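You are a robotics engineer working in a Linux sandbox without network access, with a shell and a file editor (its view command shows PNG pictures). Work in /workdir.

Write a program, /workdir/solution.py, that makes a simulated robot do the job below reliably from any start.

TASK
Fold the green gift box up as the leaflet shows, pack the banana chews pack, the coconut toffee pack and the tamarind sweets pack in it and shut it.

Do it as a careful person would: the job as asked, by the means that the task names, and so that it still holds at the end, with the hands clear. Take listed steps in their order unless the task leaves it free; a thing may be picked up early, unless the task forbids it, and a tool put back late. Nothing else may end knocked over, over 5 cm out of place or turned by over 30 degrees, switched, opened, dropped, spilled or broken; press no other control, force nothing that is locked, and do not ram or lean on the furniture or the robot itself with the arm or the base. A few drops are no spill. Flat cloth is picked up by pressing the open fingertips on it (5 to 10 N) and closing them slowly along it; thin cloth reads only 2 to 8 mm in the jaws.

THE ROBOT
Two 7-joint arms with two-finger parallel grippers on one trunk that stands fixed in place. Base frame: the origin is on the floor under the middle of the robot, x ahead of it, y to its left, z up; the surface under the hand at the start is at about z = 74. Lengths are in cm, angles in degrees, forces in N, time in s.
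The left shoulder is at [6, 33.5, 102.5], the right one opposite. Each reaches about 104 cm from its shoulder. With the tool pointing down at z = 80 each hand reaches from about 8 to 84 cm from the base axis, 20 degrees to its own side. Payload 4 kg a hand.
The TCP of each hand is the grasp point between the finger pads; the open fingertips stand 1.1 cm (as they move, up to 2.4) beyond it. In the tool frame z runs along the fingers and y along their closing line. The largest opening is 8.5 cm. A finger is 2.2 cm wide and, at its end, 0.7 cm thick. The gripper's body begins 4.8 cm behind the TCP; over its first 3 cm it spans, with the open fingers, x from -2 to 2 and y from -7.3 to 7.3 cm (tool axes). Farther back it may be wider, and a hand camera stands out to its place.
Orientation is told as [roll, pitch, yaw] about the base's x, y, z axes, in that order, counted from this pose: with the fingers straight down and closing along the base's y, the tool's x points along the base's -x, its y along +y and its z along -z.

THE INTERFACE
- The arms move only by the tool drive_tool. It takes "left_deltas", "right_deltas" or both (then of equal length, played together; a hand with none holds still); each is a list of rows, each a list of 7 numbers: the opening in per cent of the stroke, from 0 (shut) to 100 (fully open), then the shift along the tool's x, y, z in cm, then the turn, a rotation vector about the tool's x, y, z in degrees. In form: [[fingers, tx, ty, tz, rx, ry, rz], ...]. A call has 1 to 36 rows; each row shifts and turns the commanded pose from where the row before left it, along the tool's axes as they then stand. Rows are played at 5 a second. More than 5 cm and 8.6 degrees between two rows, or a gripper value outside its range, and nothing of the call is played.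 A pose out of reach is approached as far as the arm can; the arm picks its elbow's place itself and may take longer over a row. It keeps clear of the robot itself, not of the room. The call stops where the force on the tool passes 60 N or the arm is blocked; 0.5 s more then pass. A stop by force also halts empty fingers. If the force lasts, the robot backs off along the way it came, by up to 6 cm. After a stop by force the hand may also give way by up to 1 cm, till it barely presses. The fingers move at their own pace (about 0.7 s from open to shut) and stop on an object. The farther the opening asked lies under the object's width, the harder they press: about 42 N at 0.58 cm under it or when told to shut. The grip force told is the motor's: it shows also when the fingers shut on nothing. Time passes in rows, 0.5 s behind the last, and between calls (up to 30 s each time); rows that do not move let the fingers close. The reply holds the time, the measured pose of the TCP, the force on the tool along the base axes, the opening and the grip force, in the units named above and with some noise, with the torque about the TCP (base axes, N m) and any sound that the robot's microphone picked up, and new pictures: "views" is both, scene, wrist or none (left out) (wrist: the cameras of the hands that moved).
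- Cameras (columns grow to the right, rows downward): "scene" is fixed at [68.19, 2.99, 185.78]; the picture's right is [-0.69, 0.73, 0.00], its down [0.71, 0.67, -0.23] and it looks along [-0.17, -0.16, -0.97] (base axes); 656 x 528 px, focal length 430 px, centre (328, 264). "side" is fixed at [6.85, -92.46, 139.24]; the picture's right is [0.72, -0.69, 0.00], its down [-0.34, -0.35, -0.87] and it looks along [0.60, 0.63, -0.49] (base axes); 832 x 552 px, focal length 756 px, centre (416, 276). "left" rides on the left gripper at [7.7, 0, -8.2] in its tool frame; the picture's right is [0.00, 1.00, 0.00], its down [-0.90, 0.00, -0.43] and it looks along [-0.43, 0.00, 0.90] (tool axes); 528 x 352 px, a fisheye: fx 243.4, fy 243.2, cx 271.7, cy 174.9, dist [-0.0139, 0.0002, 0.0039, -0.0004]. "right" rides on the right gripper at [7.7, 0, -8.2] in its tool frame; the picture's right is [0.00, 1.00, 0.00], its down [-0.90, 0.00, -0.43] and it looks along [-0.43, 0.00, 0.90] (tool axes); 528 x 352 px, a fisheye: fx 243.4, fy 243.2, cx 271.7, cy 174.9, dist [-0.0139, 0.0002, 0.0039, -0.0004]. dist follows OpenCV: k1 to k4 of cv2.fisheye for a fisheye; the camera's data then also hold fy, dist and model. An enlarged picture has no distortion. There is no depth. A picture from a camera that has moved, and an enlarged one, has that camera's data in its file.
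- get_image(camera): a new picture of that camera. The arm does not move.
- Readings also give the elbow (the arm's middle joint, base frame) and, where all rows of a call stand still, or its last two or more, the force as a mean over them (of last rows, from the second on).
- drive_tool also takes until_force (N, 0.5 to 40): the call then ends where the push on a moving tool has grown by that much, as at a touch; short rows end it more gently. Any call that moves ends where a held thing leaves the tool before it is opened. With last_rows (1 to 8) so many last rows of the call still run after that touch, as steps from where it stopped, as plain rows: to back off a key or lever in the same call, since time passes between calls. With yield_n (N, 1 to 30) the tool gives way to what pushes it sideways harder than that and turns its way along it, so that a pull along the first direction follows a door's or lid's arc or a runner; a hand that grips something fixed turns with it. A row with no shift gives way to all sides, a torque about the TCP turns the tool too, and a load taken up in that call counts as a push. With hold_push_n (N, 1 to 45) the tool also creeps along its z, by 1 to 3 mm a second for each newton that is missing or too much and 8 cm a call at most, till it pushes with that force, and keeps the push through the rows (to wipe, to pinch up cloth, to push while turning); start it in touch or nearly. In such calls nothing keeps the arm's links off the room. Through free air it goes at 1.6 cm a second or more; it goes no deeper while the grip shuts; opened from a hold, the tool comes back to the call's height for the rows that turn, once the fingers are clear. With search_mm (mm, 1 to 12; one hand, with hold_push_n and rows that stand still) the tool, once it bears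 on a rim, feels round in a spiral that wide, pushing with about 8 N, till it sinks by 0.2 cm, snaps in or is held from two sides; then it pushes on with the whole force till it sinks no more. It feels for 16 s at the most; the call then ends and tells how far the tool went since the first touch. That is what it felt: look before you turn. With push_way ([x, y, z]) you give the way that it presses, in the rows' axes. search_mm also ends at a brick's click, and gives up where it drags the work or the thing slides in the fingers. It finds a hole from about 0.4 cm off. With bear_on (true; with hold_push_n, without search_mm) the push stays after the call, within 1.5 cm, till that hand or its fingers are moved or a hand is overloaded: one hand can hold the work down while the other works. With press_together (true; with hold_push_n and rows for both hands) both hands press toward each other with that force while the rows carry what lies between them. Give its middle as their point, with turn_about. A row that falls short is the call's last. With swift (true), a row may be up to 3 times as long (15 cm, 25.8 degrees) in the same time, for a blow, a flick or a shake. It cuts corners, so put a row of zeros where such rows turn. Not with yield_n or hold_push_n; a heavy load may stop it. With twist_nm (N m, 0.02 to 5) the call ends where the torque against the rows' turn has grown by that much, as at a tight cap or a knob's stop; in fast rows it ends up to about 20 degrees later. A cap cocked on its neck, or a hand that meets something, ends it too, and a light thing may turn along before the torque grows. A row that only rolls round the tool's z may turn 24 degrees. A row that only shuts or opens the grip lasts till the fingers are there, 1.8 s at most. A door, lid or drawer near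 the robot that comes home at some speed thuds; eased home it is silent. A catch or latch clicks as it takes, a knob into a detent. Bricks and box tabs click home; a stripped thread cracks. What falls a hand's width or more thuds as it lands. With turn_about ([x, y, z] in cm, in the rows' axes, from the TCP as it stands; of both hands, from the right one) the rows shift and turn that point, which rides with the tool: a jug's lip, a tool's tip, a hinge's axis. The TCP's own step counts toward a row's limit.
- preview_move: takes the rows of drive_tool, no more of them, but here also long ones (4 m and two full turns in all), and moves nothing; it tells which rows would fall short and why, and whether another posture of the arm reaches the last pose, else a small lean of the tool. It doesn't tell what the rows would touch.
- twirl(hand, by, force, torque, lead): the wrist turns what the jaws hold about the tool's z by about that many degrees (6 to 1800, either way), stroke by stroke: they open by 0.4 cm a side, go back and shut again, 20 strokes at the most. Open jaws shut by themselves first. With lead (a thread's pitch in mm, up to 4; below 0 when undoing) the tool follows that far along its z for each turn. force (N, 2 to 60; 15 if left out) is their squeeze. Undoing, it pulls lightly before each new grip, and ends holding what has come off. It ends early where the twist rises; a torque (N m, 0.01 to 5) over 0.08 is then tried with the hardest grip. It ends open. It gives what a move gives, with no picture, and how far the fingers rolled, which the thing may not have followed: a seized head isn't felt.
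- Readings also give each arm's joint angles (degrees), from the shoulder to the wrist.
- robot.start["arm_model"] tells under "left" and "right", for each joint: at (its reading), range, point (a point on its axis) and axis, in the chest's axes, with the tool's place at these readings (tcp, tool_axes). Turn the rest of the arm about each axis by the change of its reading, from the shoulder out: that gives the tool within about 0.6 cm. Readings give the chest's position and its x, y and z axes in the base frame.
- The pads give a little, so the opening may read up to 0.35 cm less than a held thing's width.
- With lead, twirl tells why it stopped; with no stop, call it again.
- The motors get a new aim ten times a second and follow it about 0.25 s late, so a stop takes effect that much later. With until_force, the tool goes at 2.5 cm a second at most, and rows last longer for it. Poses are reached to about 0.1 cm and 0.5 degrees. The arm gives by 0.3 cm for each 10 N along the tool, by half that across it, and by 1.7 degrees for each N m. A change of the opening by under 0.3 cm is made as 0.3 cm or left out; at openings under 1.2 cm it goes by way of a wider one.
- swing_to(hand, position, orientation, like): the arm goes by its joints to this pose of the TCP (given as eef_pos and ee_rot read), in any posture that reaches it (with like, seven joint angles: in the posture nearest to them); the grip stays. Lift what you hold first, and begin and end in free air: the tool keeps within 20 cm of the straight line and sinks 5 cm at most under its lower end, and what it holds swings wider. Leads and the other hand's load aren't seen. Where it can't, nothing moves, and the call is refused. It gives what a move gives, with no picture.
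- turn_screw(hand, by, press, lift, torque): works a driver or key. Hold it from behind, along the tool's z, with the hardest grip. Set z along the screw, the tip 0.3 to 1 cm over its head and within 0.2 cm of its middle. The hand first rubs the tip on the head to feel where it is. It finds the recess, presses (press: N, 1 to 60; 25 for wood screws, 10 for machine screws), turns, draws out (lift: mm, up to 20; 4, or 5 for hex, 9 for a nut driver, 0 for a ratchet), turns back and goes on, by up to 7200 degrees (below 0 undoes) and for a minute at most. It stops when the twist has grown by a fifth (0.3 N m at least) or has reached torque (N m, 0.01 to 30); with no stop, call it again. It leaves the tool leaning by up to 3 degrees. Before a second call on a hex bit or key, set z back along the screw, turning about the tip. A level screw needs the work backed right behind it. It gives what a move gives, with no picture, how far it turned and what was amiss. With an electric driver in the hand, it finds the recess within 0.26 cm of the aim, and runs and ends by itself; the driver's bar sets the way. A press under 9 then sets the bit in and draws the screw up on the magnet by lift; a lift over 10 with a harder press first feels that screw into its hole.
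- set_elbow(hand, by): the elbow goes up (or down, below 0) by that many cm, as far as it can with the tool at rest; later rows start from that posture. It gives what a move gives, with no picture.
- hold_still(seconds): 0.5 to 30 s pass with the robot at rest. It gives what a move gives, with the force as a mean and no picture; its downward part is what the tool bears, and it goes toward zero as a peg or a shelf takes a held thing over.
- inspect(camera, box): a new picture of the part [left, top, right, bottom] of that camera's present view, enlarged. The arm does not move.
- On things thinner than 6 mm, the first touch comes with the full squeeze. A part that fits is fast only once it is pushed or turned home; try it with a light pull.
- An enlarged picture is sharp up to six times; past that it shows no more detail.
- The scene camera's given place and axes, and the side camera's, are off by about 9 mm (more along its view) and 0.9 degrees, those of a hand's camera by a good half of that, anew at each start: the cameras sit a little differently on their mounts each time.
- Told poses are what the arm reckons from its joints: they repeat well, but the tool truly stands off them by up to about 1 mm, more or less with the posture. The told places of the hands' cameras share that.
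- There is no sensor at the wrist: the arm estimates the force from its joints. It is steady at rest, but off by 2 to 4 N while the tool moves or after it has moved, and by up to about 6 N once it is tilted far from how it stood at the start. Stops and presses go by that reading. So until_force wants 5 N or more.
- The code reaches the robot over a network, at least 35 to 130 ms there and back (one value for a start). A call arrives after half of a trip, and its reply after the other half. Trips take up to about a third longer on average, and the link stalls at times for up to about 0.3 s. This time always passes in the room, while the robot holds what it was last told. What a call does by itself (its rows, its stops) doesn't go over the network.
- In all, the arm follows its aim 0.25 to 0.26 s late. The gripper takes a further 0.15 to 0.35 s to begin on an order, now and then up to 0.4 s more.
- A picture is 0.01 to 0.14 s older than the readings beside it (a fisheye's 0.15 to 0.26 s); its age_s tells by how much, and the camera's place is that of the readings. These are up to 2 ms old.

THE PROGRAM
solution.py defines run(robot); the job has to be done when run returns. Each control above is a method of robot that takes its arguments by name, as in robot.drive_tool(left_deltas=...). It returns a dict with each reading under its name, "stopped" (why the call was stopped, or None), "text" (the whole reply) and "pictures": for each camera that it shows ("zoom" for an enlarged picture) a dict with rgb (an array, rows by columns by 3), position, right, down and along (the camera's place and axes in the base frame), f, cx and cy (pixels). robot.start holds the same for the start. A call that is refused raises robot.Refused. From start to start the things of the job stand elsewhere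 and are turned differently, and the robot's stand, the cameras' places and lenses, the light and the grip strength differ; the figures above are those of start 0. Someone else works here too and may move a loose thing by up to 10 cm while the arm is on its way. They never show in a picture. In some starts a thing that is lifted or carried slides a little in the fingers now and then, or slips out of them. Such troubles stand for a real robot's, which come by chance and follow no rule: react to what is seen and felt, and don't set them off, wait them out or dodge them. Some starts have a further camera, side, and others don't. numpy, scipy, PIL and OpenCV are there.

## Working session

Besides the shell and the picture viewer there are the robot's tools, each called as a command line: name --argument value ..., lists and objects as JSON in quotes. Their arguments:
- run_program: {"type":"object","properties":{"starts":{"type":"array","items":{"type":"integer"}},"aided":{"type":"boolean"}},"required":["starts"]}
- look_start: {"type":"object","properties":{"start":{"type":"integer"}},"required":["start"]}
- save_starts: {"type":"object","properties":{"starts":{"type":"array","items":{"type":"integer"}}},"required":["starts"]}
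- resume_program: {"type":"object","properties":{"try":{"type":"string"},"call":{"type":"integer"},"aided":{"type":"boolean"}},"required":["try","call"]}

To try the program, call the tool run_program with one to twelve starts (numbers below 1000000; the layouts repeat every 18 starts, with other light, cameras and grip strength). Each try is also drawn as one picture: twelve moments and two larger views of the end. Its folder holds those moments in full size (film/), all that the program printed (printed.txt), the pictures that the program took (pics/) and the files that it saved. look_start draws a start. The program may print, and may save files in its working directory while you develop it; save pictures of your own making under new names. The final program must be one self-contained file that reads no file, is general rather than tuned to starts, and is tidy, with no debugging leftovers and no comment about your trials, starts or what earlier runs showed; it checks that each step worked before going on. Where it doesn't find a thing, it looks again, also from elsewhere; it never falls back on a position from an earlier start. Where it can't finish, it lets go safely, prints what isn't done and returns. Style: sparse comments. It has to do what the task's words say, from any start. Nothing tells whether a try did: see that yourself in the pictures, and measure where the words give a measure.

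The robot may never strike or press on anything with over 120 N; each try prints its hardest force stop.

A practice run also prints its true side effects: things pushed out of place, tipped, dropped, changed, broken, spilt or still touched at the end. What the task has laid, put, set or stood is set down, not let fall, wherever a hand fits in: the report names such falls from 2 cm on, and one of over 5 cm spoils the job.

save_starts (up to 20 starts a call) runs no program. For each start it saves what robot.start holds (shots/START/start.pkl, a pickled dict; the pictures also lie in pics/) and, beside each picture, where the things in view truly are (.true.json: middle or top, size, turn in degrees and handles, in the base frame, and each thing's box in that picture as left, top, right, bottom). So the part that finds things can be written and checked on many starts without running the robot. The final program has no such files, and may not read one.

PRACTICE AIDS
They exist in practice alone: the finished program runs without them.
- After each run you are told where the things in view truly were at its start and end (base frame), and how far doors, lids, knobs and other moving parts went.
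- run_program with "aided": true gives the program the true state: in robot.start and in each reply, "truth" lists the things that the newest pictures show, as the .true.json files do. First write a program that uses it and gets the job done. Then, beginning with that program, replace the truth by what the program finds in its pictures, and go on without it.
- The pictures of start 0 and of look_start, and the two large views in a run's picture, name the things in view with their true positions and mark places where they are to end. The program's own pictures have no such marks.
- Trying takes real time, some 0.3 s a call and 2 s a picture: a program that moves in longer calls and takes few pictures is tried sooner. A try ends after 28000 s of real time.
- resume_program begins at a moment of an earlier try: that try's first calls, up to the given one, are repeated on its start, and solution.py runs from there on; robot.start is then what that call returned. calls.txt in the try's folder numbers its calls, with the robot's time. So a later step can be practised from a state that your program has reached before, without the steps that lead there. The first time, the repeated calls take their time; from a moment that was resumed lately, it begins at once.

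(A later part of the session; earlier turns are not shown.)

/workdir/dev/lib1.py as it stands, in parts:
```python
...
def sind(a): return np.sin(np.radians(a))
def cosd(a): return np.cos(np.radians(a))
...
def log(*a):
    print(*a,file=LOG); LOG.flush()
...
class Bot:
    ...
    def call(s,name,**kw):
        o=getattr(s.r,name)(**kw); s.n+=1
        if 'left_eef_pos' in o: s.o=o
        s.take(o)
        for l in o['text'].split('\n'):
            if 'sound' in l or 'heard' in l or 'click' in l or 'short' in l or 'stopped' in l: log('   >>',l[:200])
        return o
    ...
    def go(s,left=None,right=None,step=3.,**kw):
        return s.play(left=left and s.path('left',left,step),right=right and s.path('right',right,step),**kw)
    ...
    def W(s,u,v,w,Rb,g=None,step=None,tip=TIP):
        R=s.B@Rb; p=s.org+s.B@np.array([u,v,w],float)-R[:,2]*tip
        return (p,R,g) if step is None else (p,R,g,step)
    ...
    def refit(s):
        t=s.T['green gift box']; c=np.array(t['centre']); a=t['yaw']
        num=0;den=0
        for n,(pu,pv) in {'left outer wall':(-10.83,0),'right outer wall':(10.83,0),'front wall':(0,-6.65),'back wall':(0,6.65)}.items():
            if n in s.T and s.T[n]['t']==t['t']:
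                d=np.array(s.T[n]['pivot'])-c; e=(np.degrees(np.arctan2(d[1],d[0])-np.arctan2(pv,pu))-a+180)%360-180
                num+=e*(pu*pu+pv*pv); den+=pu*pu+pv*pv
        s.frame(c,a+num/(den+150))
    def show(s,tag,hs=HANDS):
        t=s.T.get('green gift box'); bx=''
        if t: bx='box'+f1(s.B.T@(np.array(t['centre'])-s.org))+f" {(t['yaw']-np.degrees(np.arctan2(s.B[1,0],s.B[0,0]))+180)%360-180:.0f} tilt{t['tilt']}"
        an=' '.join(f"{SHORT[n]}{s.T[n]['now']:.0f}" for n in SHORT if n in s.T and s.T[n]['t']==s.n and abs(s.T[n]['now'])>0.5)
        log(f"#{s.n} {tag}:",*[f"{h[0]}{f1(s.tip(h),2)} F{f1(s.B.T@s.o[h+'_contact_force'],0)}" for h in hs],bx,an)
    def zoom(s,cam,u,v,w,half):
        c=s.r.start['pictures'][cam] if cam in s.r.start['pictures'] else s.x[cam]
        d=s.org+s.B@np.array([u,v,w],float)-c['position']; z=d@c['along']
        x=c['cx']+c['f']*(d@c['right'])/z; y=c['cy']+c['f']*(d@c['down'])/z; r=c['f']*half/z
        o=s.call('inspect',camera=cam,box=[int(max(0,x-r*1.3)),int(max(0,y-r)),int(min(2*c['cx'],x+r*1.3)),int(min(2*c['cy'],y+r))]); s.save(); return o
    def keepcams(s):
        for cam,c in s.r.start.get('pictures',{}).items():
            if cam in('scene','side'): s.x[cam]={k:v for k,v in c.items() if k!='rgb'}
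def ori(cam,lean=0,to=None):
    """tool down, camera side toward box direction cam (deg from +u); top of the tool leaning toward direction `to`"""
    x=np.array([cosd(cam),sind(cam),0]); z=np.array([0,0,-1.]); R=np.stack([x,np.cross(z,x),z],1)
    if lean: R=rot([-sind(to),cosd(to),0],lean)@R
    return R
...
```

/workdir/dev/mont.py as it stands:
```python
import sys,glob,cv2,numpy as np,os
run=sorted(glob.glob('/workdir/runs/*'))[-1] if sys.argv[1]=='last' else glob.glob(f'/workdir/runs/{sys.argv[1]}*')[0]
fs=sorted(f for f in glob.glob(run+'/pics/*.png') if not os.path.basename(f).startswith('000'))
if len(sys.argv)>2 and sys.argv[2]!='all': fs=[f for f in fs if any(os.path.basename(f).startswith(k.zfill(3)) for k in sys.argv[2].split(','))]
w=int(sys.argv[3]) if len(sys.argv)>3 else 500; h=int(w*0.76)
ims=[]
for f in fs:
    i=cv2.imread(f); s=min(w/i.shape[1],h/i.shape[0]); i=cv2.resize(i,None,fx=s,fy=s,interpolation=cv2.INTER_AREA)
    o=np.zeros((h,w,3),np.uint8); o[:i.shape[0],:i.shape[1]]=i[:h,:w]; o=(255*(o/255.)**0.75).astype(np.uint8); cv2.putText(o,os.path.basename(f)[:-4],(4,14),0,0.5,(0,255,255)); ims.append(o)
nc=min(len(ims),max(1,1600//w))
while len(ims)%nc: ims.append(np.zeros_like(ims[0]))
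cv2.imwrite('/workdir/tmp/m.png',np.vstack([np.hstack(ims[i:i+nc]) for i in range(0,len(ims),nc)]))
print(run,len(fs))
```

```bash
cd /workdir; python3 - <<'EOF'
s=open('dev/lib1.py').read()
s=s.replace("def ori(cam","""def E(b,hp,out,s_,w,lean,step=0.7,g=0):
    # inner lower edge of the shut fingertip at (s_ outward of the hinge point hp, w up); camera inward, top leaning outward
    R=ori(out+180,lean,out); q=np.array([hp[0]+s_*cosd(out),hp[1]+s_*sind(out),w])-R[:,0]*1.1
    return b.W(*q,R,g,step)
def corner(r,a): return r*cosd(a)+0.15*sind(a), 0.15+r*sind(a)-0.15*cosd(a)
def ori(cam""")
open('dev/lib1.py','w').write(s)
EOF
cat > dev/e7.py <<'EOF'
def run(robot):
    b = Bot(robot); b.keepcams(); b.refit(); W=b.W
    OL=ori(-90,10,180)
    hp=(10.5,-9.5); L=6.2
    b.go(left=[W(-7,0,14,OL,0)],right=[E(b,hp,0,L+1,14,0,3)])
    b.zoom('scene',10,-3,0,14); b.refit()
    b.go(left=[W(-8,-4,2,OL,0),W(-8,-4,-1.2,OL,0,0.5)])
    def lift(hp,out,L,pre):
        b.go(right=[E(b,hp,out,L+1,9,0,3),E(b,hp,out,L+1,1,0,3),E(b,hp,out,L+1,-0.1,0,0.3),E(b,hp,out,L-pre,-0.1,0,0.3)]); b.show('in')
        for A in ((5,10),(15,20),(25,30),(35,40)):
            b.go(right=[E(b,hp,out,*corner(L-pre,a),max(0,a-10)) for a in A]); b.show(f'lift{A}')
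        b.go(right=[E(b,hp,out,*corner(r,a),30) for r,a in ((5.5,38),(5,40),(4.5,45))]); b.show('under')
    def cyc(hp,out,As):
        for A in As:
            b.go(right=[E(b,hp,out,*corner(4.5,a),30,1) for a in range(50,A+1,10)]); b.show(f'to{A}')
            b.go(right=[E(b,hp,out,*corner(4.5,a),30,1.5) for a in range(A,19,-10)]); b.show('off')
    lift(hp,0,L,0.7)
    cyc(hp,0,(90,110,110))
    b.go(right=[E(b,hp,0,*corner(4.5,a),30,1) for a in range(50,111,10)]); b.call('hold_still',seconds=15); b.show('held')
    b.go(right=[E(b,hp,0,*corner(4.5,a),30,1.5) for a in range(110,19,-10)]); b.show('off')
    cyc(hp,0,(130,150,170))
    b.call('hold_still',seconds=20); b.show('20s')
    b.zoom('scene',10,-3,3,14)
    b.go(left=[W(-8,-4,3,OL,0),W(-3,5,3,OL,0),W(-3,5,-1.2,OL,0,0.5)],right=[E(b,hp,0,7,10,0,3)]); b.refit()
    hp=(4,-6.65)
    lift(hp,-90,6.5,1.0)
    b.zoom('scene',0,-3,3,14)
EOF
cat dev/lib1.py dev/e7.py > solution.py
```

```text
(no output)
```

run_program --starts '[16]' --aided true

```text
start 16: the program ran to its end; ended at 105 s after 34 calls; force stops 0; side effects: gift box is still touched; picture: runs/012_start16/film.png
truly, at the start (base frame, cm): green gift box middle [52.9, -4.0, 74.1], turned -69.0 degrees; banana chews pack middle [44.2, 39.0, 75.1], turned -81.0 degrees; green gift box inside top [53.2, -3.9, 74.3], turned -69.0 degrees; coconut toffee pack middle [56.3, 27.6, 75.1], turned 3.0 degrees; tamarind sweets pack middle [40.9, -32.8, 75.1], turned -10.0 degrees; green gift box left inner wall middle [45.3, 15.8, 74.1], turned to 0.0 degrees (shut 90.0, open 0.0); green gift box left wall top middle [46.6, 12.5, 74.1], turned to 0.0 degrees (shut 90.0, open 0.0); green gift box front wall middle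 [43.6, -7.5, 74.1], turned to 0.0 degrees (shut 90.0, open 0.0); green gift box right front ear middle [48.6, -20.1, 74.1], turned to -0.0 degrees (shut 90.0, open 0.0); green gift box left outer wall middle [47.8, 9.2, 74.1], turned to 0.0 degrees (shut 90.0, open 0.0); green gift box left front ear middle [38.9, 5.1, 74.1], turned to -0.0 degrees (shut 90.0, open 0.0); green gift box right outer wall middle [57.9, -17.2, 74.1], turned to 0.0 degrees (shut 90.0, open 0.0); green gift box left back ear middle [57.2, 12.1, 74.1], turned to 0.0 degrees (shut 90.0, open 0.0); green gift box right wall top middle [59.2, -20.5, 74.1], turned to 0.0 degrees (shut 90.0, open 0.0); green gift box right inner wall middle [60.4, -23.8, 74.1], turned to 0.0 degrees (shut 90.0, open 0.0); green gift box back wall middle [62.1, -0.5, 74.1], turned to -0.0 degrees (shut 90.0, open 0.0)
truly, at the end (base frame, cm): green gift box middle [53.5, -4.1, 74.1], turned -68.0 degrees; banana chews pack middle [44.2, 39.0, 75.1], turned -81.0 degrees; green gift box inside top [53.9, -4.0, 74.3], turned -68.0 degrees; coconut toffee pack middle [56.3, 27.6, 75.1], turned 3.0 degrees; tamarind sweets pack middle [40.9, -32.8, 75.1], turned -10.0 degrees; green gift box front wall middle [44.3, -7.8, 74.2], turned to 1.1 degrees (shut 90.0, open 0.0); green gift box back wall middle [62.7, -0.4, 74.1], turned to 0.0 degrees (shut 90.0, open 0.0); green gift box right front ear middle [48.4, -17.5, 77.2], turned to 90.2 degrees (shut 90.0, open 0.0); green gift box left back ear middle [57.5, 12.0, 74.2], turned to 0.0 degrees (shut 90.0, open 0.0); green gift box left outer wall middle [48.2, 8.9, 74.2], turned to 0.0 degrees (shut 90.0, open 0.0); green gift box lid middle [71.7, 3.2, 74.2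], turned to -0.0 degrees (shut 90.0, open 0.0); green gift box left wall top middle [46.9, 12.3, 74.2], turned to -0.0 degrees (shut 90.0, open 0.0); green gift box right outer wall middle [58.8, -17.2, 74.2], turned to 0.1 degrees (shut 90.0, open 0.0); green gift box left lid wing middle [67.3, 14.5, 74.2], turned to 0.0 degrees (shut 90.0, open 0.0); green gift box right back ear middle [67.6, -13.0, 74.2], turned to 0.1 degrees (shut 90.0, open 0.0); green gift box left front ear middle [39.4, 4.7, 74.2], turned to 0.0 degrees (shut 90.0, open 0.0)
truly, parts that move: green gift box left inner wall turns from 90 (shut) to 0 (open) degrees: 0 at the start, 0 to 0 on the way, -0 at the end; green gift box left wall top turns from 90 (shut) to 0 (open) degrees: 0 at the start, 0 to 0 on the way, -0 at the end; green gift box front wall turns from 90 (shut) to 0 (open) degrees: 0 at the start, 0 to 1.1 on the way, 1.1 at the end; green gift box right front ear turns from 90 (shut) to 0 (open) degrees: -0 at the start, -0 to 172 on the way, 90.2 at the end; green gift box left outer wall turns from 90 (shut) to 0 (open) degrees: 0 at the start, 0 to 0.1 on the way, 0 at the end; green gift box left front ear turns from 90 (shut) to 0 (open) degrees: -0 at the start, -0 to -0 on the way, 0 at the end; green gift box right outer wall turns from 90 (shut) to 0 (open) degrees: 0 at the start, 0 to 0.1 on the way, 0.1 at the end; green gift box left back ear turns from 90 (shut) to 0 (open) degrees: 0 at the start, 0 to 0 on the way, 0 at the end
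```

```bash
cd /workdir; cat $(ls -d runs/* | tail -1)/log.txt; python3 dev/mont.py last
```

```text
#4 in: l[-7.93 -3.90 0.24] F[-6 -4 28] r[17.77 -9.47 -0.08] F[8 1 0] box[0.0 0.0 0.1] 0 tilt0 
#5 lift(5, 10): l[-7.94 -3.90 0.24] F[-6 -3 27] r[17.69 -9.50 1.04] F[8 1 0] box[0.0 0.0 0.1] 0 tilt0 RFE10
#6 lift(15, 20): l[-7.93 -3.90 0.24] F[-6 -4 29] r[17.39 -9.52 1.87] F[6 -1 0] box[0.0 0.0 0.1] 0 tilt0 RFE20
#7 lift(25, 30): l[-7.93 -3.90 0.24] F[-6 -3 28] r[16.93 -9.47 2.59] F[6 0 2] box[0.0 0.0 0.1] 0 tilt0 RFE28
#8 lift(35, 40): l[-7.93 -3.90 0.24] F[-5 -3 28] r[16.34 -9.47 3.28] F[5 -0 1] box[0.0 0.0 0.1] 0 tilt0 RFE37
#9 under: l[-7.93 -3.90 0.24] F[-5 -3 27] r[16.26 -9.45 3.30] F[19 -5 14] box[0.0 0.0 0.1] 0 tilt0 RFE38
#10 to90: l[-7.94 -3.89 0.24] F[-5 -2 26] r[11.62 -9.59 3.98] F[1 -0 -5] box[0.0 0.0 0.1] 0 tilt0 RFE88
#11 off: l[-7.93 -3.89 0.24] F[-5 -3 28] r[15.76 -9.50 1.05] F[-1 0 -2] box[0.0 0.0 0.1] 0 tilt0 RFE42
#12 to110: l[-7.91 -3.88 0.24] F[-5 -3 27] r[10.14 -9.53 3.93] F[1 0 -2] box[0.0 0.0 0.1] 0 tilt0 RFE108
#13 off: l[-7.90 -3.88 0.24] F[-5 -3 28] r[15.77 -9.50 1.04] F[-2 0 -2] box[0.0 0.0 0.1] 0 tilt0 RFE53
#14 to110: l[-7.90 -3.88 0.24] F[-5 -3 27] r[10.12 -9.54 3.89] F[1 2 -2] box[0.1 -0.0 0.1] 0 tilt0 RFE108
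#15 off: l[-7.88 -3.88 0.22] F[-5 -3 27] r[15.82 -9.48 0.97] F[-1 0 -2] box[0.1 -0.0 0.1] 0 tilt0 RFE56
#17 held: l[-7.82 -3.86 0.22] F[-4 -3 27] r[10.14 -9.53 3.92] F[-0 1 -2] box[0.1 -0.0 0.1] 0 tilt0 RFE108
#18 off: l[-7.82 -3.87 0.22] F[-4 -2 27] r[15.78 -9.53 1.00] F[-1 1 -1] box[0.1 -0.0 0.1] 0 tilt0 RFE64
#19 to130: l[-7.81 -3.86 0.22] F[-4 -2 27] r[8.75 -9.50 3.14] F[1 2 -2] box[0.1 0.1 0.1] 0 tilt0 RFE129
#20 off: l[-7.80 -3.86 0.24] F[-4 -2 27] r[15.83 -9.49 0.94] F[-1 2 -0] box[0.1 0.1 0.1] 0 tilt0 RFE70
#21 to150: l[-7.79 -3.86 0.24] F[-3 -2 26] r[7.73 -9.47 1.91] F[-1 0 -0] box[0.1 0.1 0.1] 0 tilt0 RFE150
#22 off: l[-7.79 -3.86 0.24] F[-4 -2 26] r[15.87 -9.44 0.91] F[-0 0 -2] box[0.1 0.1 0.1] 0 tilt0 RFE77
#23 to170: l[-7.78 -3.85 0.24] F[-3 -2 26] r[7.39 -9.48 1.06] F[2 -1 14] box[0.1 0.1 0.1] 0 tilt0 RFE172
#24 off: l[-7.76 -3.85 0.24] F[-4 -2 26] r[15.89 -9.49 0.93] F[-2 1 -1] box[0.1 0.1 0.1] 0 tilt0 RFE90
#25 20s: l[-7.74 -3.86 0.24] F[-3 -2 26] r[15.87 -9.49 0.97] F[-2 1 -1] box[0.2 0.0 0.1] 0 tilt0 RFE90
#28 in: l[-2.93 5.33 0.23] F[-2 -3 24] r[4.19 -14.02 -0.06] F[1 -12 8] box[0.1 0.3 0.1] 0 tilt0 RFE90
#29 lift(5, 10): l[-2.87 5.49 0.23] F[-2 -1 21] r[4.08 -13.10 0.81] F[-1 1 -0] box[0.2 0.6 0.1] 1 tilt0 FW1 RFE90
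#30 lift(15, 20): l[-2.87 5.49 0.23] F[-2 -1 21] r[4.12 -12.91 1.65] F[-0 1 -1] box[0.2 0.6 0.1] 1 tilt0 FW1 RFE90
#31 lift(25, 30): l[-2.87 5.49 0.23] F[-2 -1 20] r[4.15 -12.45 2.30] F[-1 -0 1] box[0.2 0.6 0.1] 1 tilt0 FW1 RFE90
#32 lift(35, 40): l[-2.87 5.49 0.23] F[-2 -1 21] r[4.07 -11.87 2.95] F[-1 1 0] box[0.2 0.6 0.1] 1 tilt0 FW1 RFE90
#33 under: l[-2.87 5.49 0.23] F[-2 -1 21] r[4.11 -10.85 2.53] F[-2 -0 1] box[0.2 0.6 0.1] 1 tilt0 FW1 RFE90
/workdir/runs/012_start16 3
```

```bash
cd /workdir; cat > dev/e8.py <<'EOF'
def run(robot):
    b = Bot(robot); b.keepcams(); b.refit(); W=b.W
    OL=ori(-90,12,120)
    b.go(left=[W(2,5.5,14,OL,0)],right=[W(4,-15,14,ori(-90),0)])
    b.zoom('scene',0,-6,0,14); b.refit()
    b.go(left=[W(3,5.5,2,OL,0),W(3,5.5,-1.3,OL,0,0.5)])
    L=6.5
    for cam,half,leans in ((-90,1.1,(0,-8)),(180,0.65,(0,-6,4))):
      for lean in leans:
        R=ori(cam,lean,-90); n=R[:,0] if cam==-90 else R[:,1]; n=n*np.sign(n[1])
        def P(s,w,st): return W(*(np.array([4,-6.65-s,w])-n*half),R,0,st)
        for pre in (0.45,0.8):
            b.refit()
            dz=-0.1+max(0,2*half*sind(lean))
            b.go(right=[P(L+1,3,3),P(L+1,0.5,1),P(L+1,dz,0.3),P(L+0.2,dz,0.3),P(L-pre,dz,0.3)]); b.show(f'cam{cam} lean{lean} pre{pre} in',('right',))
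            b.go(right=[P((L-pre)*cosd(a),(L-pre)*sind(a),0.5) for a in (4,8,13)]); b.show('    up',('right',))
            b.go(right=[P(L+1,2,1)])
EOF
cat dev/lib1.py dev/e8.py > solution.py
```

```text
(no output)
```

run_program --starts '[16]' --aided true

```text
start 16: the program ran to its end; ended at 64 s after 33 calls; force stops 0; side effects: gift box is still touched; picture: runs/013_start16/film.png
truly, at the start (base frame, cm): green gift box middle [52.9, -4.0, 74.1], turned -69.0 degrees; banana chews pack middle [44.2, 39.0, 75.1], turned -81.0 degrees; green gift box inside top [53.2, -3.9, 74.3], turned -69.0 degrees; coconut toffee pack middle [56.3, 27.6, 75.1], turned 3.0 degrees; tamarind sweets pack middle [40.9, -32.8, 75.1], turned -10.0 degrees; green gift box left inner wall middle [45.3, 15.8, 74.1], turned to 0.0 degrees (shut 90.0, open 0.0); green gift box left wall top middle [46.6, 12.5, 74.1], turned to 0.0 degrees (shut 90.0, open 0.0); green gift box front wall middle [43.6, -7.5, 74.1], turned to 0.0 degrees (shut 90.0, open 0.0); green gift box right front ear middle [48.6, -20.1, 74.1], turned to -0.0 degrees (shut 90.0, open 0.0); green gift box left outer wall middle [47.8, 9.2, 74.1], turned to 0.0 degrees (shut 90.0, open 0.0); green gift box left front ear middle [38.9, 5.1, 74.1], turned to -0.0 degrees (shut 90.0, open 0.0); green gift box right outer wall middle [57.9, -17.2, 74.1], turned to 0.0 degrees (shut 90.0, open 0.0); green gift box left back ear middle [57.2, 12.1, 74.1], turned to 0.0 degrees (shut 90.0, open 0.0); green gift box right wall top middle [59.2, -20.5, 74.1], turned to 0.0 degrees (shut 90.0, open 0.0); green gift box right inner wall middle [60.4, -23.8, 74.1], turned to 0.0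 degrees (shut 90.0, open 0.0); green gift box back wall middle [62.1, -0.5, 74.1], turned to -0.0 degrees (shut 90.0, open 0.0)
truly, at the end (base frame, cm): green gift box middle [53.6, -4.0, 74.2], turned -69.0 degrees; banana chews pack middle [44.2, 39.0, 75.1], turned -81.0 degrees; green gift box inside top [54.0, -3.9, 74.3], turned -69.0 degrees; coconut toffee pack middle [56.3, 27.6, 75.1], turned 3.0 degrees; tamarind sweets pack middle [40.9, -32.8, 75.1], turned -10.0 degrees; green gift box back wall middle [62.9, -0.4, 74.1], turned to 0.0 degrees (shut 90.0, open 0.0); green gift box front wall middle [44.4, -7.6, 74.2], turned to 0.9 degrees (shut 90.0, open 0.0); green gift box right back ear middle [67.6, -13.1, 74.2], turned to 0.1 degrees (shut 90.0, open 0.0); green gift box right front ear middle [49.4, -20.1, 74.2], turned to -0.0 degrees (shut 90.0, open 0.0); green gift box right outer wall middle [58.7, -17.2, 74.2], turned to 0.2 degrees (shut 90.0, open 0.0); green gift box lid middle [71.9, 3.1, 74.2], turned to 0.0 degrees (shut 90.0, open 0.0); green gift box right wall top middle [60.0, -20.5, 74.2], turned to -0.1 degrees (shut 90.0, open 0.0); green gift box right lid wing middle [76.5, -8.2, 74.2], turned to 0.0 degrees (shut 90.0, open 0.0); green gift box left back ear middle [57.9, 12.1, 74.2], turned to 0.0 degrees (shut 90.0, open 0.0); green gift box left outer wall middle [48.5, 9.1, 74.2], turned to 0.1 degrees (shut 90.0, open 0.0); green gift box left front ear middle [39.6, 5.0, 74.2], turned to 0.0 degrees (shut 90.0, open 0.0)
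truly, parts that move: green gift box left inner wall turns from 90 (shut) to 0 (open) degrees: 0 at the start, 0 to 0 on the way, 0 at the end; green gift box left wall top turns from 90 (shut) to 0 (open) degrees: 0 at the start, 0 to 0 on the way, 0 at the end; green gift box front wall turns from 90 (shut) to 0 (open) degrees: 0 at the start, -0.1 to 2.8 on the way, 0.9 at the end; green gift box right front ear turns from 90 (shut) to 0 (open) degrees: -0 at the start, -0.1 to -0 on the way, -0 at the end; green gift box left outer wall turns from 90 (shut) to 0 (open) degrees: 0 at the start, 0 to 0.4 on the way, 0.1 at the end; green gift box left front ear turns from 90 (shut) to 0 (open) degrees: -0 at the start, -0.1 to -0 on the way, 0 at the end; green gift box right outer wall turns from 90 (shut) to 0 (open) degrees: 0 at the start, 0 to 0.5 on the way, 0.2 at the end; green gift box left back ear turns from 90 (shut) to 0 (open) degrees: 0 at the start, 0 to 0 on the way, 0 at the end
```

```bash
cd /workdir; cat $(ls -d runs/* | tail -1)/log.txt
```

```text
#4 cam-90 lean0 pre0.45 in: r[4.05 -14.23 -0.04] F[-1 -6 1] box[0.0 0.1 0.2] 0 tilt0 
#5     up: r[4.03 -14.10 1.32] F[-0 -6 -1] box[0.1 0.2 0.6] 0 tilt4 FW2 BW4
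#7 cam-90 lean0 pre0.8 in: r[4.04 -14.08 -0.06] F[-1 -10 2] box[0.1 0.3 0.2] 0 tilt0 
#8     up: r[4.09 -14.02 1.17] F[-1 -10 -2] box[0.1 0.3 0.5] 0 tilt3 FW1 BW3
#10 cam-90 lean-8 pre0.45 in: r[3.99 -14.36 0.07] F[-1 -10 3] box[0.0 0.0 0.2] 0 tilt0 FW1
#11     up: r[4.03 -14.26 1.43] F[-1 -9 -2] box[0.0 0.1 0.5] 0 tilt3 FW2 BW3
#13 cam-90 lean-8 pre0.8 in: r[4.01 -14.28 0.11] F[-2 -12 3] box[0.0 0.1 0.2] 0 tilt0 
#14     up: r[4.04 -14.09 1.24] F[0 -12 -1] box[0.1 0.2 0.4] 0 tilt3 FW3 BW3
#16 cam180 lean0 pre0.45 in: r[4.05 -13.78 -0.07] F[2 -6 1] box[0.0 0.0 0.2] -0 tilt0 FW1
#17     up: r[4.03 -13.70 1.25] F[-2 -7 -2] box[0.0 0.0 0.5] -0 tilt3 FW2 BW4
#19 cam180 lean0 pre0.8 in: r[4.01 -13.75 -0.07] F[-2 -12 4] box[0.0 0.0 0.2] -0 tilt0 
#20     up: r[4.08 -13.67 1.16] F[-1 -9 -1] box[0.0 0.0 0.5] -0 tilt3 FW2 BW3
#22 cam180 lean-6 pre0.45 in: r[4.04 -13.81 -0.05] F[-1 -7 0] box[0.0 0.0 0.2] -0 tilt0 
#23     up: r[4.03 -13.73 1.32] F[1 -8 -2] box[0.0 0.0 0.5] -0 tilt3 FW2 BW3
#25 cam180 lean-6 pre0.8 in: r[4.04 -13.78 -0.03] F[-0 -12 4] box[0.0 0.0 0.2] -0 tilt0 
#26     up: r[4.01 -13.66 1.13] F[-0 -11 -2] box[0.0 0.0 0.5] -0 tilt3 FW2 BW3
#28 cam180 lean4 pre0.45 in: r[3.97 -13.74 -0.08] F[-1 -5 2] box[0.0 0.0 0.2] -0 tilt0 
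#29     up: r[3.99 -13.65 1.23] F[-1 -7 -1] box[0.0 0.0 0.5] -0 tilt3 FW2 BW3
#31 cam180 lean4 pre0.8 in: r[4.07 -13.71 -0.05] F[1 -10 1] box[0.0 0.0 0.2] -0 tilt0 
#32     up: r[4.08 -13.63 1.02] F[-1 -10 -1] box[0.0 0.0 0.4] -0 tilt2 FW2 BW2
```

```bash
cd /workdir; cat > dev/e8.py <<'EOF'
def run(robot):
    b = Bot(robot); b.keepcams(); b.refit(); W=b.W
    OL=ori(0,15,100)
    b.go(left=[W(2,2,14,OL,0)],right=[W(4,-15,14,ori(-90),0)])
    b.zoom('scene',0,-6,0,14); b.refit()
    b.go(left=[W(4,-0.5,2,OL,0),W(4,-0.5,-1.4,OL,0,0.5)])
    L=6.5
    for cam,half,leans in ((-90,1.1,(0,)),(180,0.65,(0,-4,4))):
      for lean in leans:
        R=ori(cam,lean,-90); n=R[:,0] if cam==-90 else R[:,1]; n=n*np.sign(n[1])
        def P(s,w,st): return W(*(np.array([4,-6.65-s,w])-n*half),R,0,st)
        for pre in (0.45,0.8):
            b.refit()
            dz=-0.1+max(0,2*half*sind(lean))
            b.go(right=[P(L+1,3,3),P(L+1,0.5,1),P(L+1,dz,0.3),P(L+0.2,dz,0.3),P(L-pre,dz,0.3)]); b.show(f'cam{cam} lean{lean} pre{pre} in',('right',))
            b.go(right=[P((L-pre)*cosd(a),(L-pre)*sind(a),0.5) for a in (4,8,13)]); b.show('    up',('right',))
            b.go(right=[P(L+1,2,1)]); b.show('    off',('right',))
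EOF
cat dev/lib1.py dev/e8.py > solution.py
```

```text
(no output)
```

run_program --starts '[16]' --aided true

```text
start 16: the program ran to its end; ended at 54 s after 27 calls; force stops 0; side effects: gift box is still touched; picture: runs/014_start16/film.png
truly, at the start (base frame, cm): green gift box middle [52.9, -4.0, 74.1], turned -69.0 degrees; banana chews pack middle [44.2, 39.0, 75.1], turned -81.0 degrees; green gift box inside top [53.2, -3.9, 74.3], turned -69.0 degrees; coconut toffee pack middle [56.3, 27.6, 75.1], turned 3.0 degrees; tamarind sweets pack middle [40.9, -32.8, 75.1], turned -10.0 degrees; green gift box left inner wall middle [45.3, 15.8, 74.1], turned to 0.0 degrees (shut 90.0, open 0.0); green gift box left wall top middle [46.6, 12.5, 74.1], turned to 0.0 degrees (shut 90.0, open 0.0); green gift box front wall middle [43.6, -7.5, 74.1], turned to 0.0 degrees (shut 90.0, open 0.0); green gift box right front ear middle [48.6, -20.1, 74.1], turned to -0.0 degrees (shut 90.0, open 0.0); green gift box left outer wall middle [47.8, 9.2, 74.1], turned to 0.0 degrees (shut 90.0, open 0.0); green gift box left front ear middle [38.9, 5.1, 74.1], turned to -0.0 degrees (shut 90.0, open 0.0); green gift box right outer wall middle [57.9, -17.2, 74.1], turned to 0.0 degrees (shut 90.0, open 0.0); green gift box left back ear middle [57.2, 12.1, 74.1], turned to 0.0 degrees (shut 90.0, open 0.0); green gift box right wall top middle [59.2, -20.5, 74.1], turned to 0.0 degrees (shut 90.0, open 0.0); green gift box right inner wall middle [60.4, -23.8, 74.1], turned to 0.0 degrees (shut 90.0, open 0.0); green gift box back wall middle [62.1, -0.5, 74.1], turned to -0.0 degrees (shut 90.0, open 0.0)
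truly, at the end (base frame, cm): green gift box middle [53.3, -4.1, 74.1], turned -69.0 degrees; banana chews pack middle [44.2, 39.0, 75.1], turned -81.0 degrees; green gift box inside top [53.7, -3.9, 74.3], turned -69.0 degrees; coconut toffee pack middle [56.3, 27.6, 75.1], turned 3.0 degrees; tamarind sweets pack middle [40.9, -32.8, 75.1], turned -10.0 degrees; green gift box front wall middle [44.1, -7.6, 74.1], turned to 0.0 degrees (shut 90.0, open 0.0); green gift box right outer wall middle [58.3, -17.3, 74.2], turned to 0.1 degrees (shut 90.0, open 0.0); green gift box back wall middle [62.6, -0.5, 74.1], turned to 0.0 degrees (shut 90.0, open 0.0); green gift box right front ear middle [49.0, -20.2, 74.2], turned to 0.0 degrees (shut 90.0, open 0.0); green gift box right back ear middle [67.3, -13.2, 74.2], turned to 0.0 degrees (shut 90.0, open 0.0); green gift box right wall top middle [59.6, -20.6, 74.2], turned to -0.0 degrees (shut 90.0, open 0.0); green gift box right inner wall middle [60.9, -23.9, 74.2], turned to -0.0 degrees (shut 90.0, open 0.0); green gift box left outer wall middle [48.2, 9.1, 74.2], turned to 0.0 degrees (shut 90.0, open 0.0); green gift box left front ear middle [39.3, 5.0, 74.2], turned to 0.0 degrees (shut 90.0, open 0.0); green gift box lid middle [71.6, 2.9, 74.2], turned to -0.0 degrees (shut 90.0, open 0.0); green gift box left back ear middle [57.6, 12.0, 74.2], turned to 0.0 degrees (shut 90.0, open 0.0)
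truly, parts that move: green gift box left inner wall turns from 90 (shut) to 0 (open) degrees: 0 at the start, 0 to 0 on the way, 0 at the end; green gift box left wall top turns from 90 (shut) to 0 (open) degrees: 0 at the start, 0 to 0 on the way, 0 at the end; green gift box front wall turns from 90 (shut) to 0 (open) degrees: 0 at the start, 0 to 1.1 on the way, 0 at the end; green gift box right front ear turns from 90 (shut) to 0 (open) degrees: -0 at the start, -0 to -0 on the way, 0 at the end; green gift box left outer wall turns from 90 (shut) to 0 (open) degrees: 0 at the start, 0 to 0 on the way, 0 at the end; green gift box left front ear turns from 90 (shut) to 0 (open) degrees: -0 at the start, -0 to -0 on the way, 0 at the end; green gift box right outer wall turns from 90 (shut) to 0 (open) degrees: 0 at the start, 0 to 0.1 on the way, 0.1 at the end; green gift box left back ear turns from 90 (shut) to 0 (open) degrees: 0 at the start, 0 to 0 on the way, 0 at the end
```

```bash
cd /workdir; cat $(ls -d runs/* | tail -1)/log.txt
```

```text
#4 cam-90 lean0 pre0.45 in: r[4.04 -14.26 -0.05] F[-0 -7 2] box[0.0 0.1 0.1] 0 tilt0 
#5     up: r[3.98 -13.63 1.42] F[1 0 -2] box[0.0 0.1 0.1] 0 tilt0 FW1
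#6     off: r[4.05 -15.22 2.08] F[-0 1 -0] box[0.0 0.1 0.1] 0 tilt0 FW1
#7 cam-90 lean0 pre0.8 in: r[4.01 -14.10 -0.06] F[-0 -11 2] box[0.2 0.2 0.1] 0 tilt0 
#8     up: r[4.00 -13.37 1.41] F[-0 0 -1] box[0.2 0.2 0.1] 0 tilt0 
#9     off: r[4.02 -15.28 2.06] F[-1 0 -1] box[0.2 0.2 0.1] 0 tilt0 
#10 cam180 lean0 pre0.45 in: r[3.99 -13.41 0.17] F[-0 -0 4] box[0.0 0.0 0.1] 0 tilt0 
#11     up: r[3.98 -13.23 1.47] F[-1 0 -1] box[0.0 0.0 0.1] 0 tilt0 
#12     off: r[4.01 -14.76 2.16] F[-2 1 -2] box[0.0 0.0 0.1] 0 tilt0 
#13 cam180 lean0 pre0.8 in: r[3.99 -13.11 0.22] F[-0 -2 3] box[0.0 0.0 0.1] -0 tilt0 
#14     up: r[4.01 -12.82 1.44] F[-2 2 -2] box[0.0 0.0 0.1] -0 tilt0 
#15     off: r[4.00 -14.76 2.16] F[-0 0 -1] box[0.0 0.0 0.1] -0 tilt0 
#16 cam180 lean-4 pre0.45 in: r[3.95 -13.37 0.24] F[-1 -2 1] box[0.0 0.0 0.1] -0 tilt0 
#17     up: r[3.94 -13.12 1.65] F[-1 0 -0] box[0.0 0.0 0.1] -0 tilt0 
#18     off: r[4.03 -14.76 2.19] F[0 1 -1] box[0.0 0.0 0.1] -0 tilt0 
#19 cam180 lean-4 pre0.8 in: r[4.02 -12.98 0.21] F[-1 -1 1] box[0.0 0.0 0.1] -0 tilt0 
#20     up: r[4.02 -12.73 1.52] F[1 1 -2] box[0.0 0.0 0.1] -0 tilt0 
#21     off: r[4.03 -14.71 2.20] F[-1 -0 -0] box[0.0 0.0 0.1] -0 tilt0 
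#22 cam180 lean4 pre0.45 in: r[3.99 -13.21 0.21] F[-0 -0 1] box[0.0 0.0 0.1] -0 tilt0 
#23     up: r[3.96 -13.07 1.53] F[-1 1 0] box[0.0 0.0 0.1] -0 tilt0 
#24     off: r[4.03 -14.72 2.12] F[1 1 -1] box[0.0 0.0 0.1] -0 tilt0 
#25 cam180 lean4 pre0.8 in: r[3.98 -12.90 0.24] F[0 -2 3] box[0.0 0.0 0.1] -0 tilt0 
#26     up: r[3.98 -12.75 1.39] F[-1 1 0] box[0.0 0.0 0.1] -0 tilt0 
#27     off: r[4.03 -14.72 2.08] F[0 1 -1] box[0.0 0.0 0.1] -0 tilt0 
```

```bash
cd /workdir
cat > dev/e9.py <<'EOF'
RESUME='012_start16'
def run(robot):
    b = Bot(robot); W=b.W
    hp=(10.5,-9.5); out=0
    def to(A): b.go(right=[E(b,hp,out,*corner(4.5,a),30,1.5) for a in range(50,A+1,10)])
    def off(A): b.go(right=[E(b,hp,out,*corner(4.5,a),30,2) for a in range(A,19,-15)]); b.show('off',('right',))
    b.show('start')
    for T in (0,5,10,20,30,60):
        to(130)
        for i in range(max(1,T//30)):
            if T: b.call('hold_still',seconds=min(T,30))
        b.show(f'held {T}',('right',)); off(130)
    # bend it back
    b.go(right=[E(b,hp,0,7,8,30),E(b,hp,0,-4,8,0,2),E(b,hp,0,-4,4.5,0,2)])
    R=ori(180)
    for A in (60,30,10):
        b.go(right=[W(10.5+4.5*cosd(a)-1.2*sind(a),-9.5,0.3+4.5*sind(a),R,0,1.5) for a in range(100,A-1,-10)]); b.show(f'back to {A}',('right',))
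        b.go(right=[W(10.5+4.5*cosd(a)-1.2*sind(a),-9.5,0.3+4.5*sind(a),R,0,2) for a in range(A,111,20)]); b.show('off',('right',))
EOF
cat dev/lib1.py dev/e9.py > solution.py
```

```text
(no output)
```

resume_program --try "012_start16" --call 11 --aided true

```text
start 16: the program ran to its end; ended at 192 s after 25 calls; force stops 0; side effects: gift box is still touched; picture: runs/015_start16/film.png
truly, at the start (base frame, cm): green gift box middle [52.9, -4.0, 74.1], turned -69.0 degrees; banana chews pack middle [44.2, 39.0, 75.1], turned -81.0 degrees; green gift box inside top [53.2, -3.9, 74.3], turned -69.0 degrees; coconut toffee pack middle [56.3, 27.6, 75.1], turned 3.0 degrees; tamarind sweets pack middle [40.9, -32.8, 75.1], turned -10.0 degrees; green gift box left inner wall middle [45.3, 15.8, 74.1], turned to 0.0 degrees (shut 90.0, open 0.0); green gift box left wall top middle [46.6, 12.5, 74.1], turned to 0.0 degrees (shut 90.0, open 0.0); green gift box front wall middle [43.6, -7.5, 74.1], turned to 0.0 degrees (shut 90.0, open 0.0); green gift box right front ear middle [48.6, -20.1, 74.1], turned to -0.0 degrees (shut 90.0, open 0.0); green gift box left outer wall middle [47.8, 9.2, 74.1], turned to 0.0 degrees (shut 90.0, open 0.0); green gift box left front ear middle [38.9, 5.1, 74.1], turned to -0.0 degrees (shut 90.0, open 0.0); green gift box right outer wall middle [57.9, -17.2, 74.1], turned to 0.0 degrees (shut 90.0, open 0.0); green gift box left back ear middle [57.2, 12.1, 74.1], turned to 0.0 degrees (shut 90.0, open 0.0); green gift box right wall top middle [59.2, -20.5, 74.1], turned to 0.0 degrees (shut 90.0, open 0.0); green gift box right inner wall middle [60.4, -23.8, 74.1], turned to 0.0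 degrees (shut 90.0, open 0.0); green gift box back wall middle [62.1, -0.5, 74.1], turned to -0.0 degrees (shut 90.0, open 0.0)
truly, at the end (base frame, cm): green gift box middle [53.1, -4.2, 74.1], turned -69.0 degrees; banana chews pack middle [44.2, 39.0, 75.1], turned -81.0 degrees; green gift box inside top [53.4, -4.1, 74.3], turned -69.0 degrees; coconut toffee pack middle [56.3, 27.6, 75.1], turned 3.0 degrees; tamarind sweets pack middle [40.9, -32.8, 75.1], turned -10.0 degrees; green gift box left outer wall middle [48.1, 8.9, 74.2], turned to 0.1 degrees (shut 90.0, open 0.0); green gift box right front ear middle [48.6, -19.9, 75.8], turned to 33.0 degrees (shut 90.0, open 0.0); green gift box left front ear middle [39.1, 4.9, 74.2], turned to 0.1 degrees (shut 90.0, open 0.0); green gift box front wall middle [43.8, -7.7, 74.1], turned to 0.0 degrees (shut 90.0, open 0.0); green gift box left wall top middle [46.8, 12.3, 74.2], turned to -0.0 degrees (shut 90.0, open 0.0); green gift box right outer wall middle [58.1, -17.4, 74.2], turned to 0.0 degrees (shut 90.0, open 0.0); green gift box left inner wall middle [45.5, 15.6, 74.2], turned to -0.0 degrees (shut 90.0, open 0.0); green gift box left back ear middle [57.4, 11.8, 74.1], turned to 0.0 degrees (shut 90.0, open 0.0); green gift box right wall top middle [59.4, -20.8, 74.2], turned to -0.0 degrees (shut 90.0, open 0.0); green gift box back wall middle [62.3, -0.7, 74.2], turned to -0.0 degrees (shut 90.0, open 0.0); green gift box right inner wall middle [60.6, -24.1, 74.2], turned to -0.0 degrees (shut 90.0, open 0.0)
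truly, parts that move: green gift box left inner wall turns from 90 (shut) to 0 (open) degrees: 0 at the start, 0 to 0 on the way, -0 at the end; green gift box left wall top turns from 90 (shut) to 0 (open) degrees: 0 at the start, 0 to 0 on the way, -0 at the end; green gift box front wall turns from 90 (shut) to 0 (open) degrees: 0 at the start, 0 to 0 on the way, 0 at the end; green gift box right front ear turns from 90 (shut) to 0 (open) degrees: -0 at the start, -0 to 130.9 on the way, 33 at the end; green gift box left outer wall turns from 90 (shut) to 0 (open) degrees: 0 at the start, 0 to 0.1 on the way, 0.1 at the end; green gift box left front ear turns from 90 (shut) to 0 (open) degrees: -0 at the start, -0 to 0.1 on the way, 0.1 at the end; green gift box right outer wall turns from 90 (shut) to 0 (open) degrees: 0 at the start, 0 to 0 on the way, 0 at the end; green gift box left back ear turns from 90 (shut) to 0 (open) degrees: 0 at the start, 0 to 0 on the way, 0 at the end
```

```bash
cd /workdir; cat $(ls -d runs/* | tail -1)/log.txt
```

```text
resumed 11 18.4 18.4
#11 start: l[-7.94 -3.92 0.24] F[-5 -3 28] r[15.75 -9.50 1.06] F[-1 0 -2] box[0.0 0.0 0.1] 0 tilt0 RFE42
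#12 held 0: r[8.71 -9.51 3.17] F[-0 3 -1] box[0.0 0.0 0.1] 0 tilt0 RFE128
#13 off: r[15.62 -9.53 1.38] F[-1 0 -2] box[0.0 0.0 0.1] 0 tilt0 RFE64
#15 held 5: r[8.73 -9.48 3.16] F[0 1 -2] box[0.1 -0.0 0.1] 0 tilt0 RFE128
#16 off: r[15.68 -9.48 1.34] F[-1 1 -1] box[0.1 -0.0 0.1] 0 tilt0 RFE75
#18 held 10: r[8.75 -9.49 3.11] F[0 2 -2] box[0.1 -0.0 0.1] 0 tilt0 RFE129
#19 off: r[15.63 -9.50 1.36] F[-2 0 -2] box[0.1 -0.0 0.1] 0 tilt0 RFE76
#21 held 20: r[8.79 -9.45 3.13] F[1 2 -2] box[0.1 0.1 0.1] 0 tilt0 RFE129
#22 off: r[15.61 -9.43 1.33] F[-0 2 -1] box[0.1 0.1 0.1] 0 tilt0 RFE76
#24 held 30: r[8.76 -9.47 3.12] F[0 2 -1] box[0.2 0.0 0.1] 0 tilt0 RFE130
#25 off: r[15.63 -9.51 1.22] F[-1 1 -1] box[0.2 0.0 0.1] 0 tilt0 RFE77
#28 held 60: r[8.76 -9.47 3.08] F[-1 1 -2] box[0.3 0.1 0.1] 0 tilt0 RFE131
#29 off: r[15.59 -9.45 1.25] F[-1 1 -1] box[0.3 0.1 0.1] 0 tilt0 RFE78
#31 back to 60: r[11.70 -9.43 4.14] F[-3 -0 0] box[0.3 0.1 0.1] 0 tilt0 RFE61
#32 off: r[8.62 -9.50 4.67] F[1 1 -1] box[0.3 0.1 0.1] 0 tilt0 RFE62
#33 back to 30: r[13.79 -9.50 2.52] F[-1 2 0] box[0.3 0.1 0.1] 0 tilt0 RFE28
#34 off: r[7.87 -9.45 4.50] F[0 1 -1] box[0.3 0.1 0.1] 0 tilt0 RFE52
#35 back to 10: r[14.73 -9.53 1.04] F[0 1 0] box[0.3 0.1 0.1] 0 tilt0 RFE9
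#36 off: r[7.80 -9.47 4.52] F[1 0 0] box[0.3 0.1 0.1] 0 tilt0 RFE33
```

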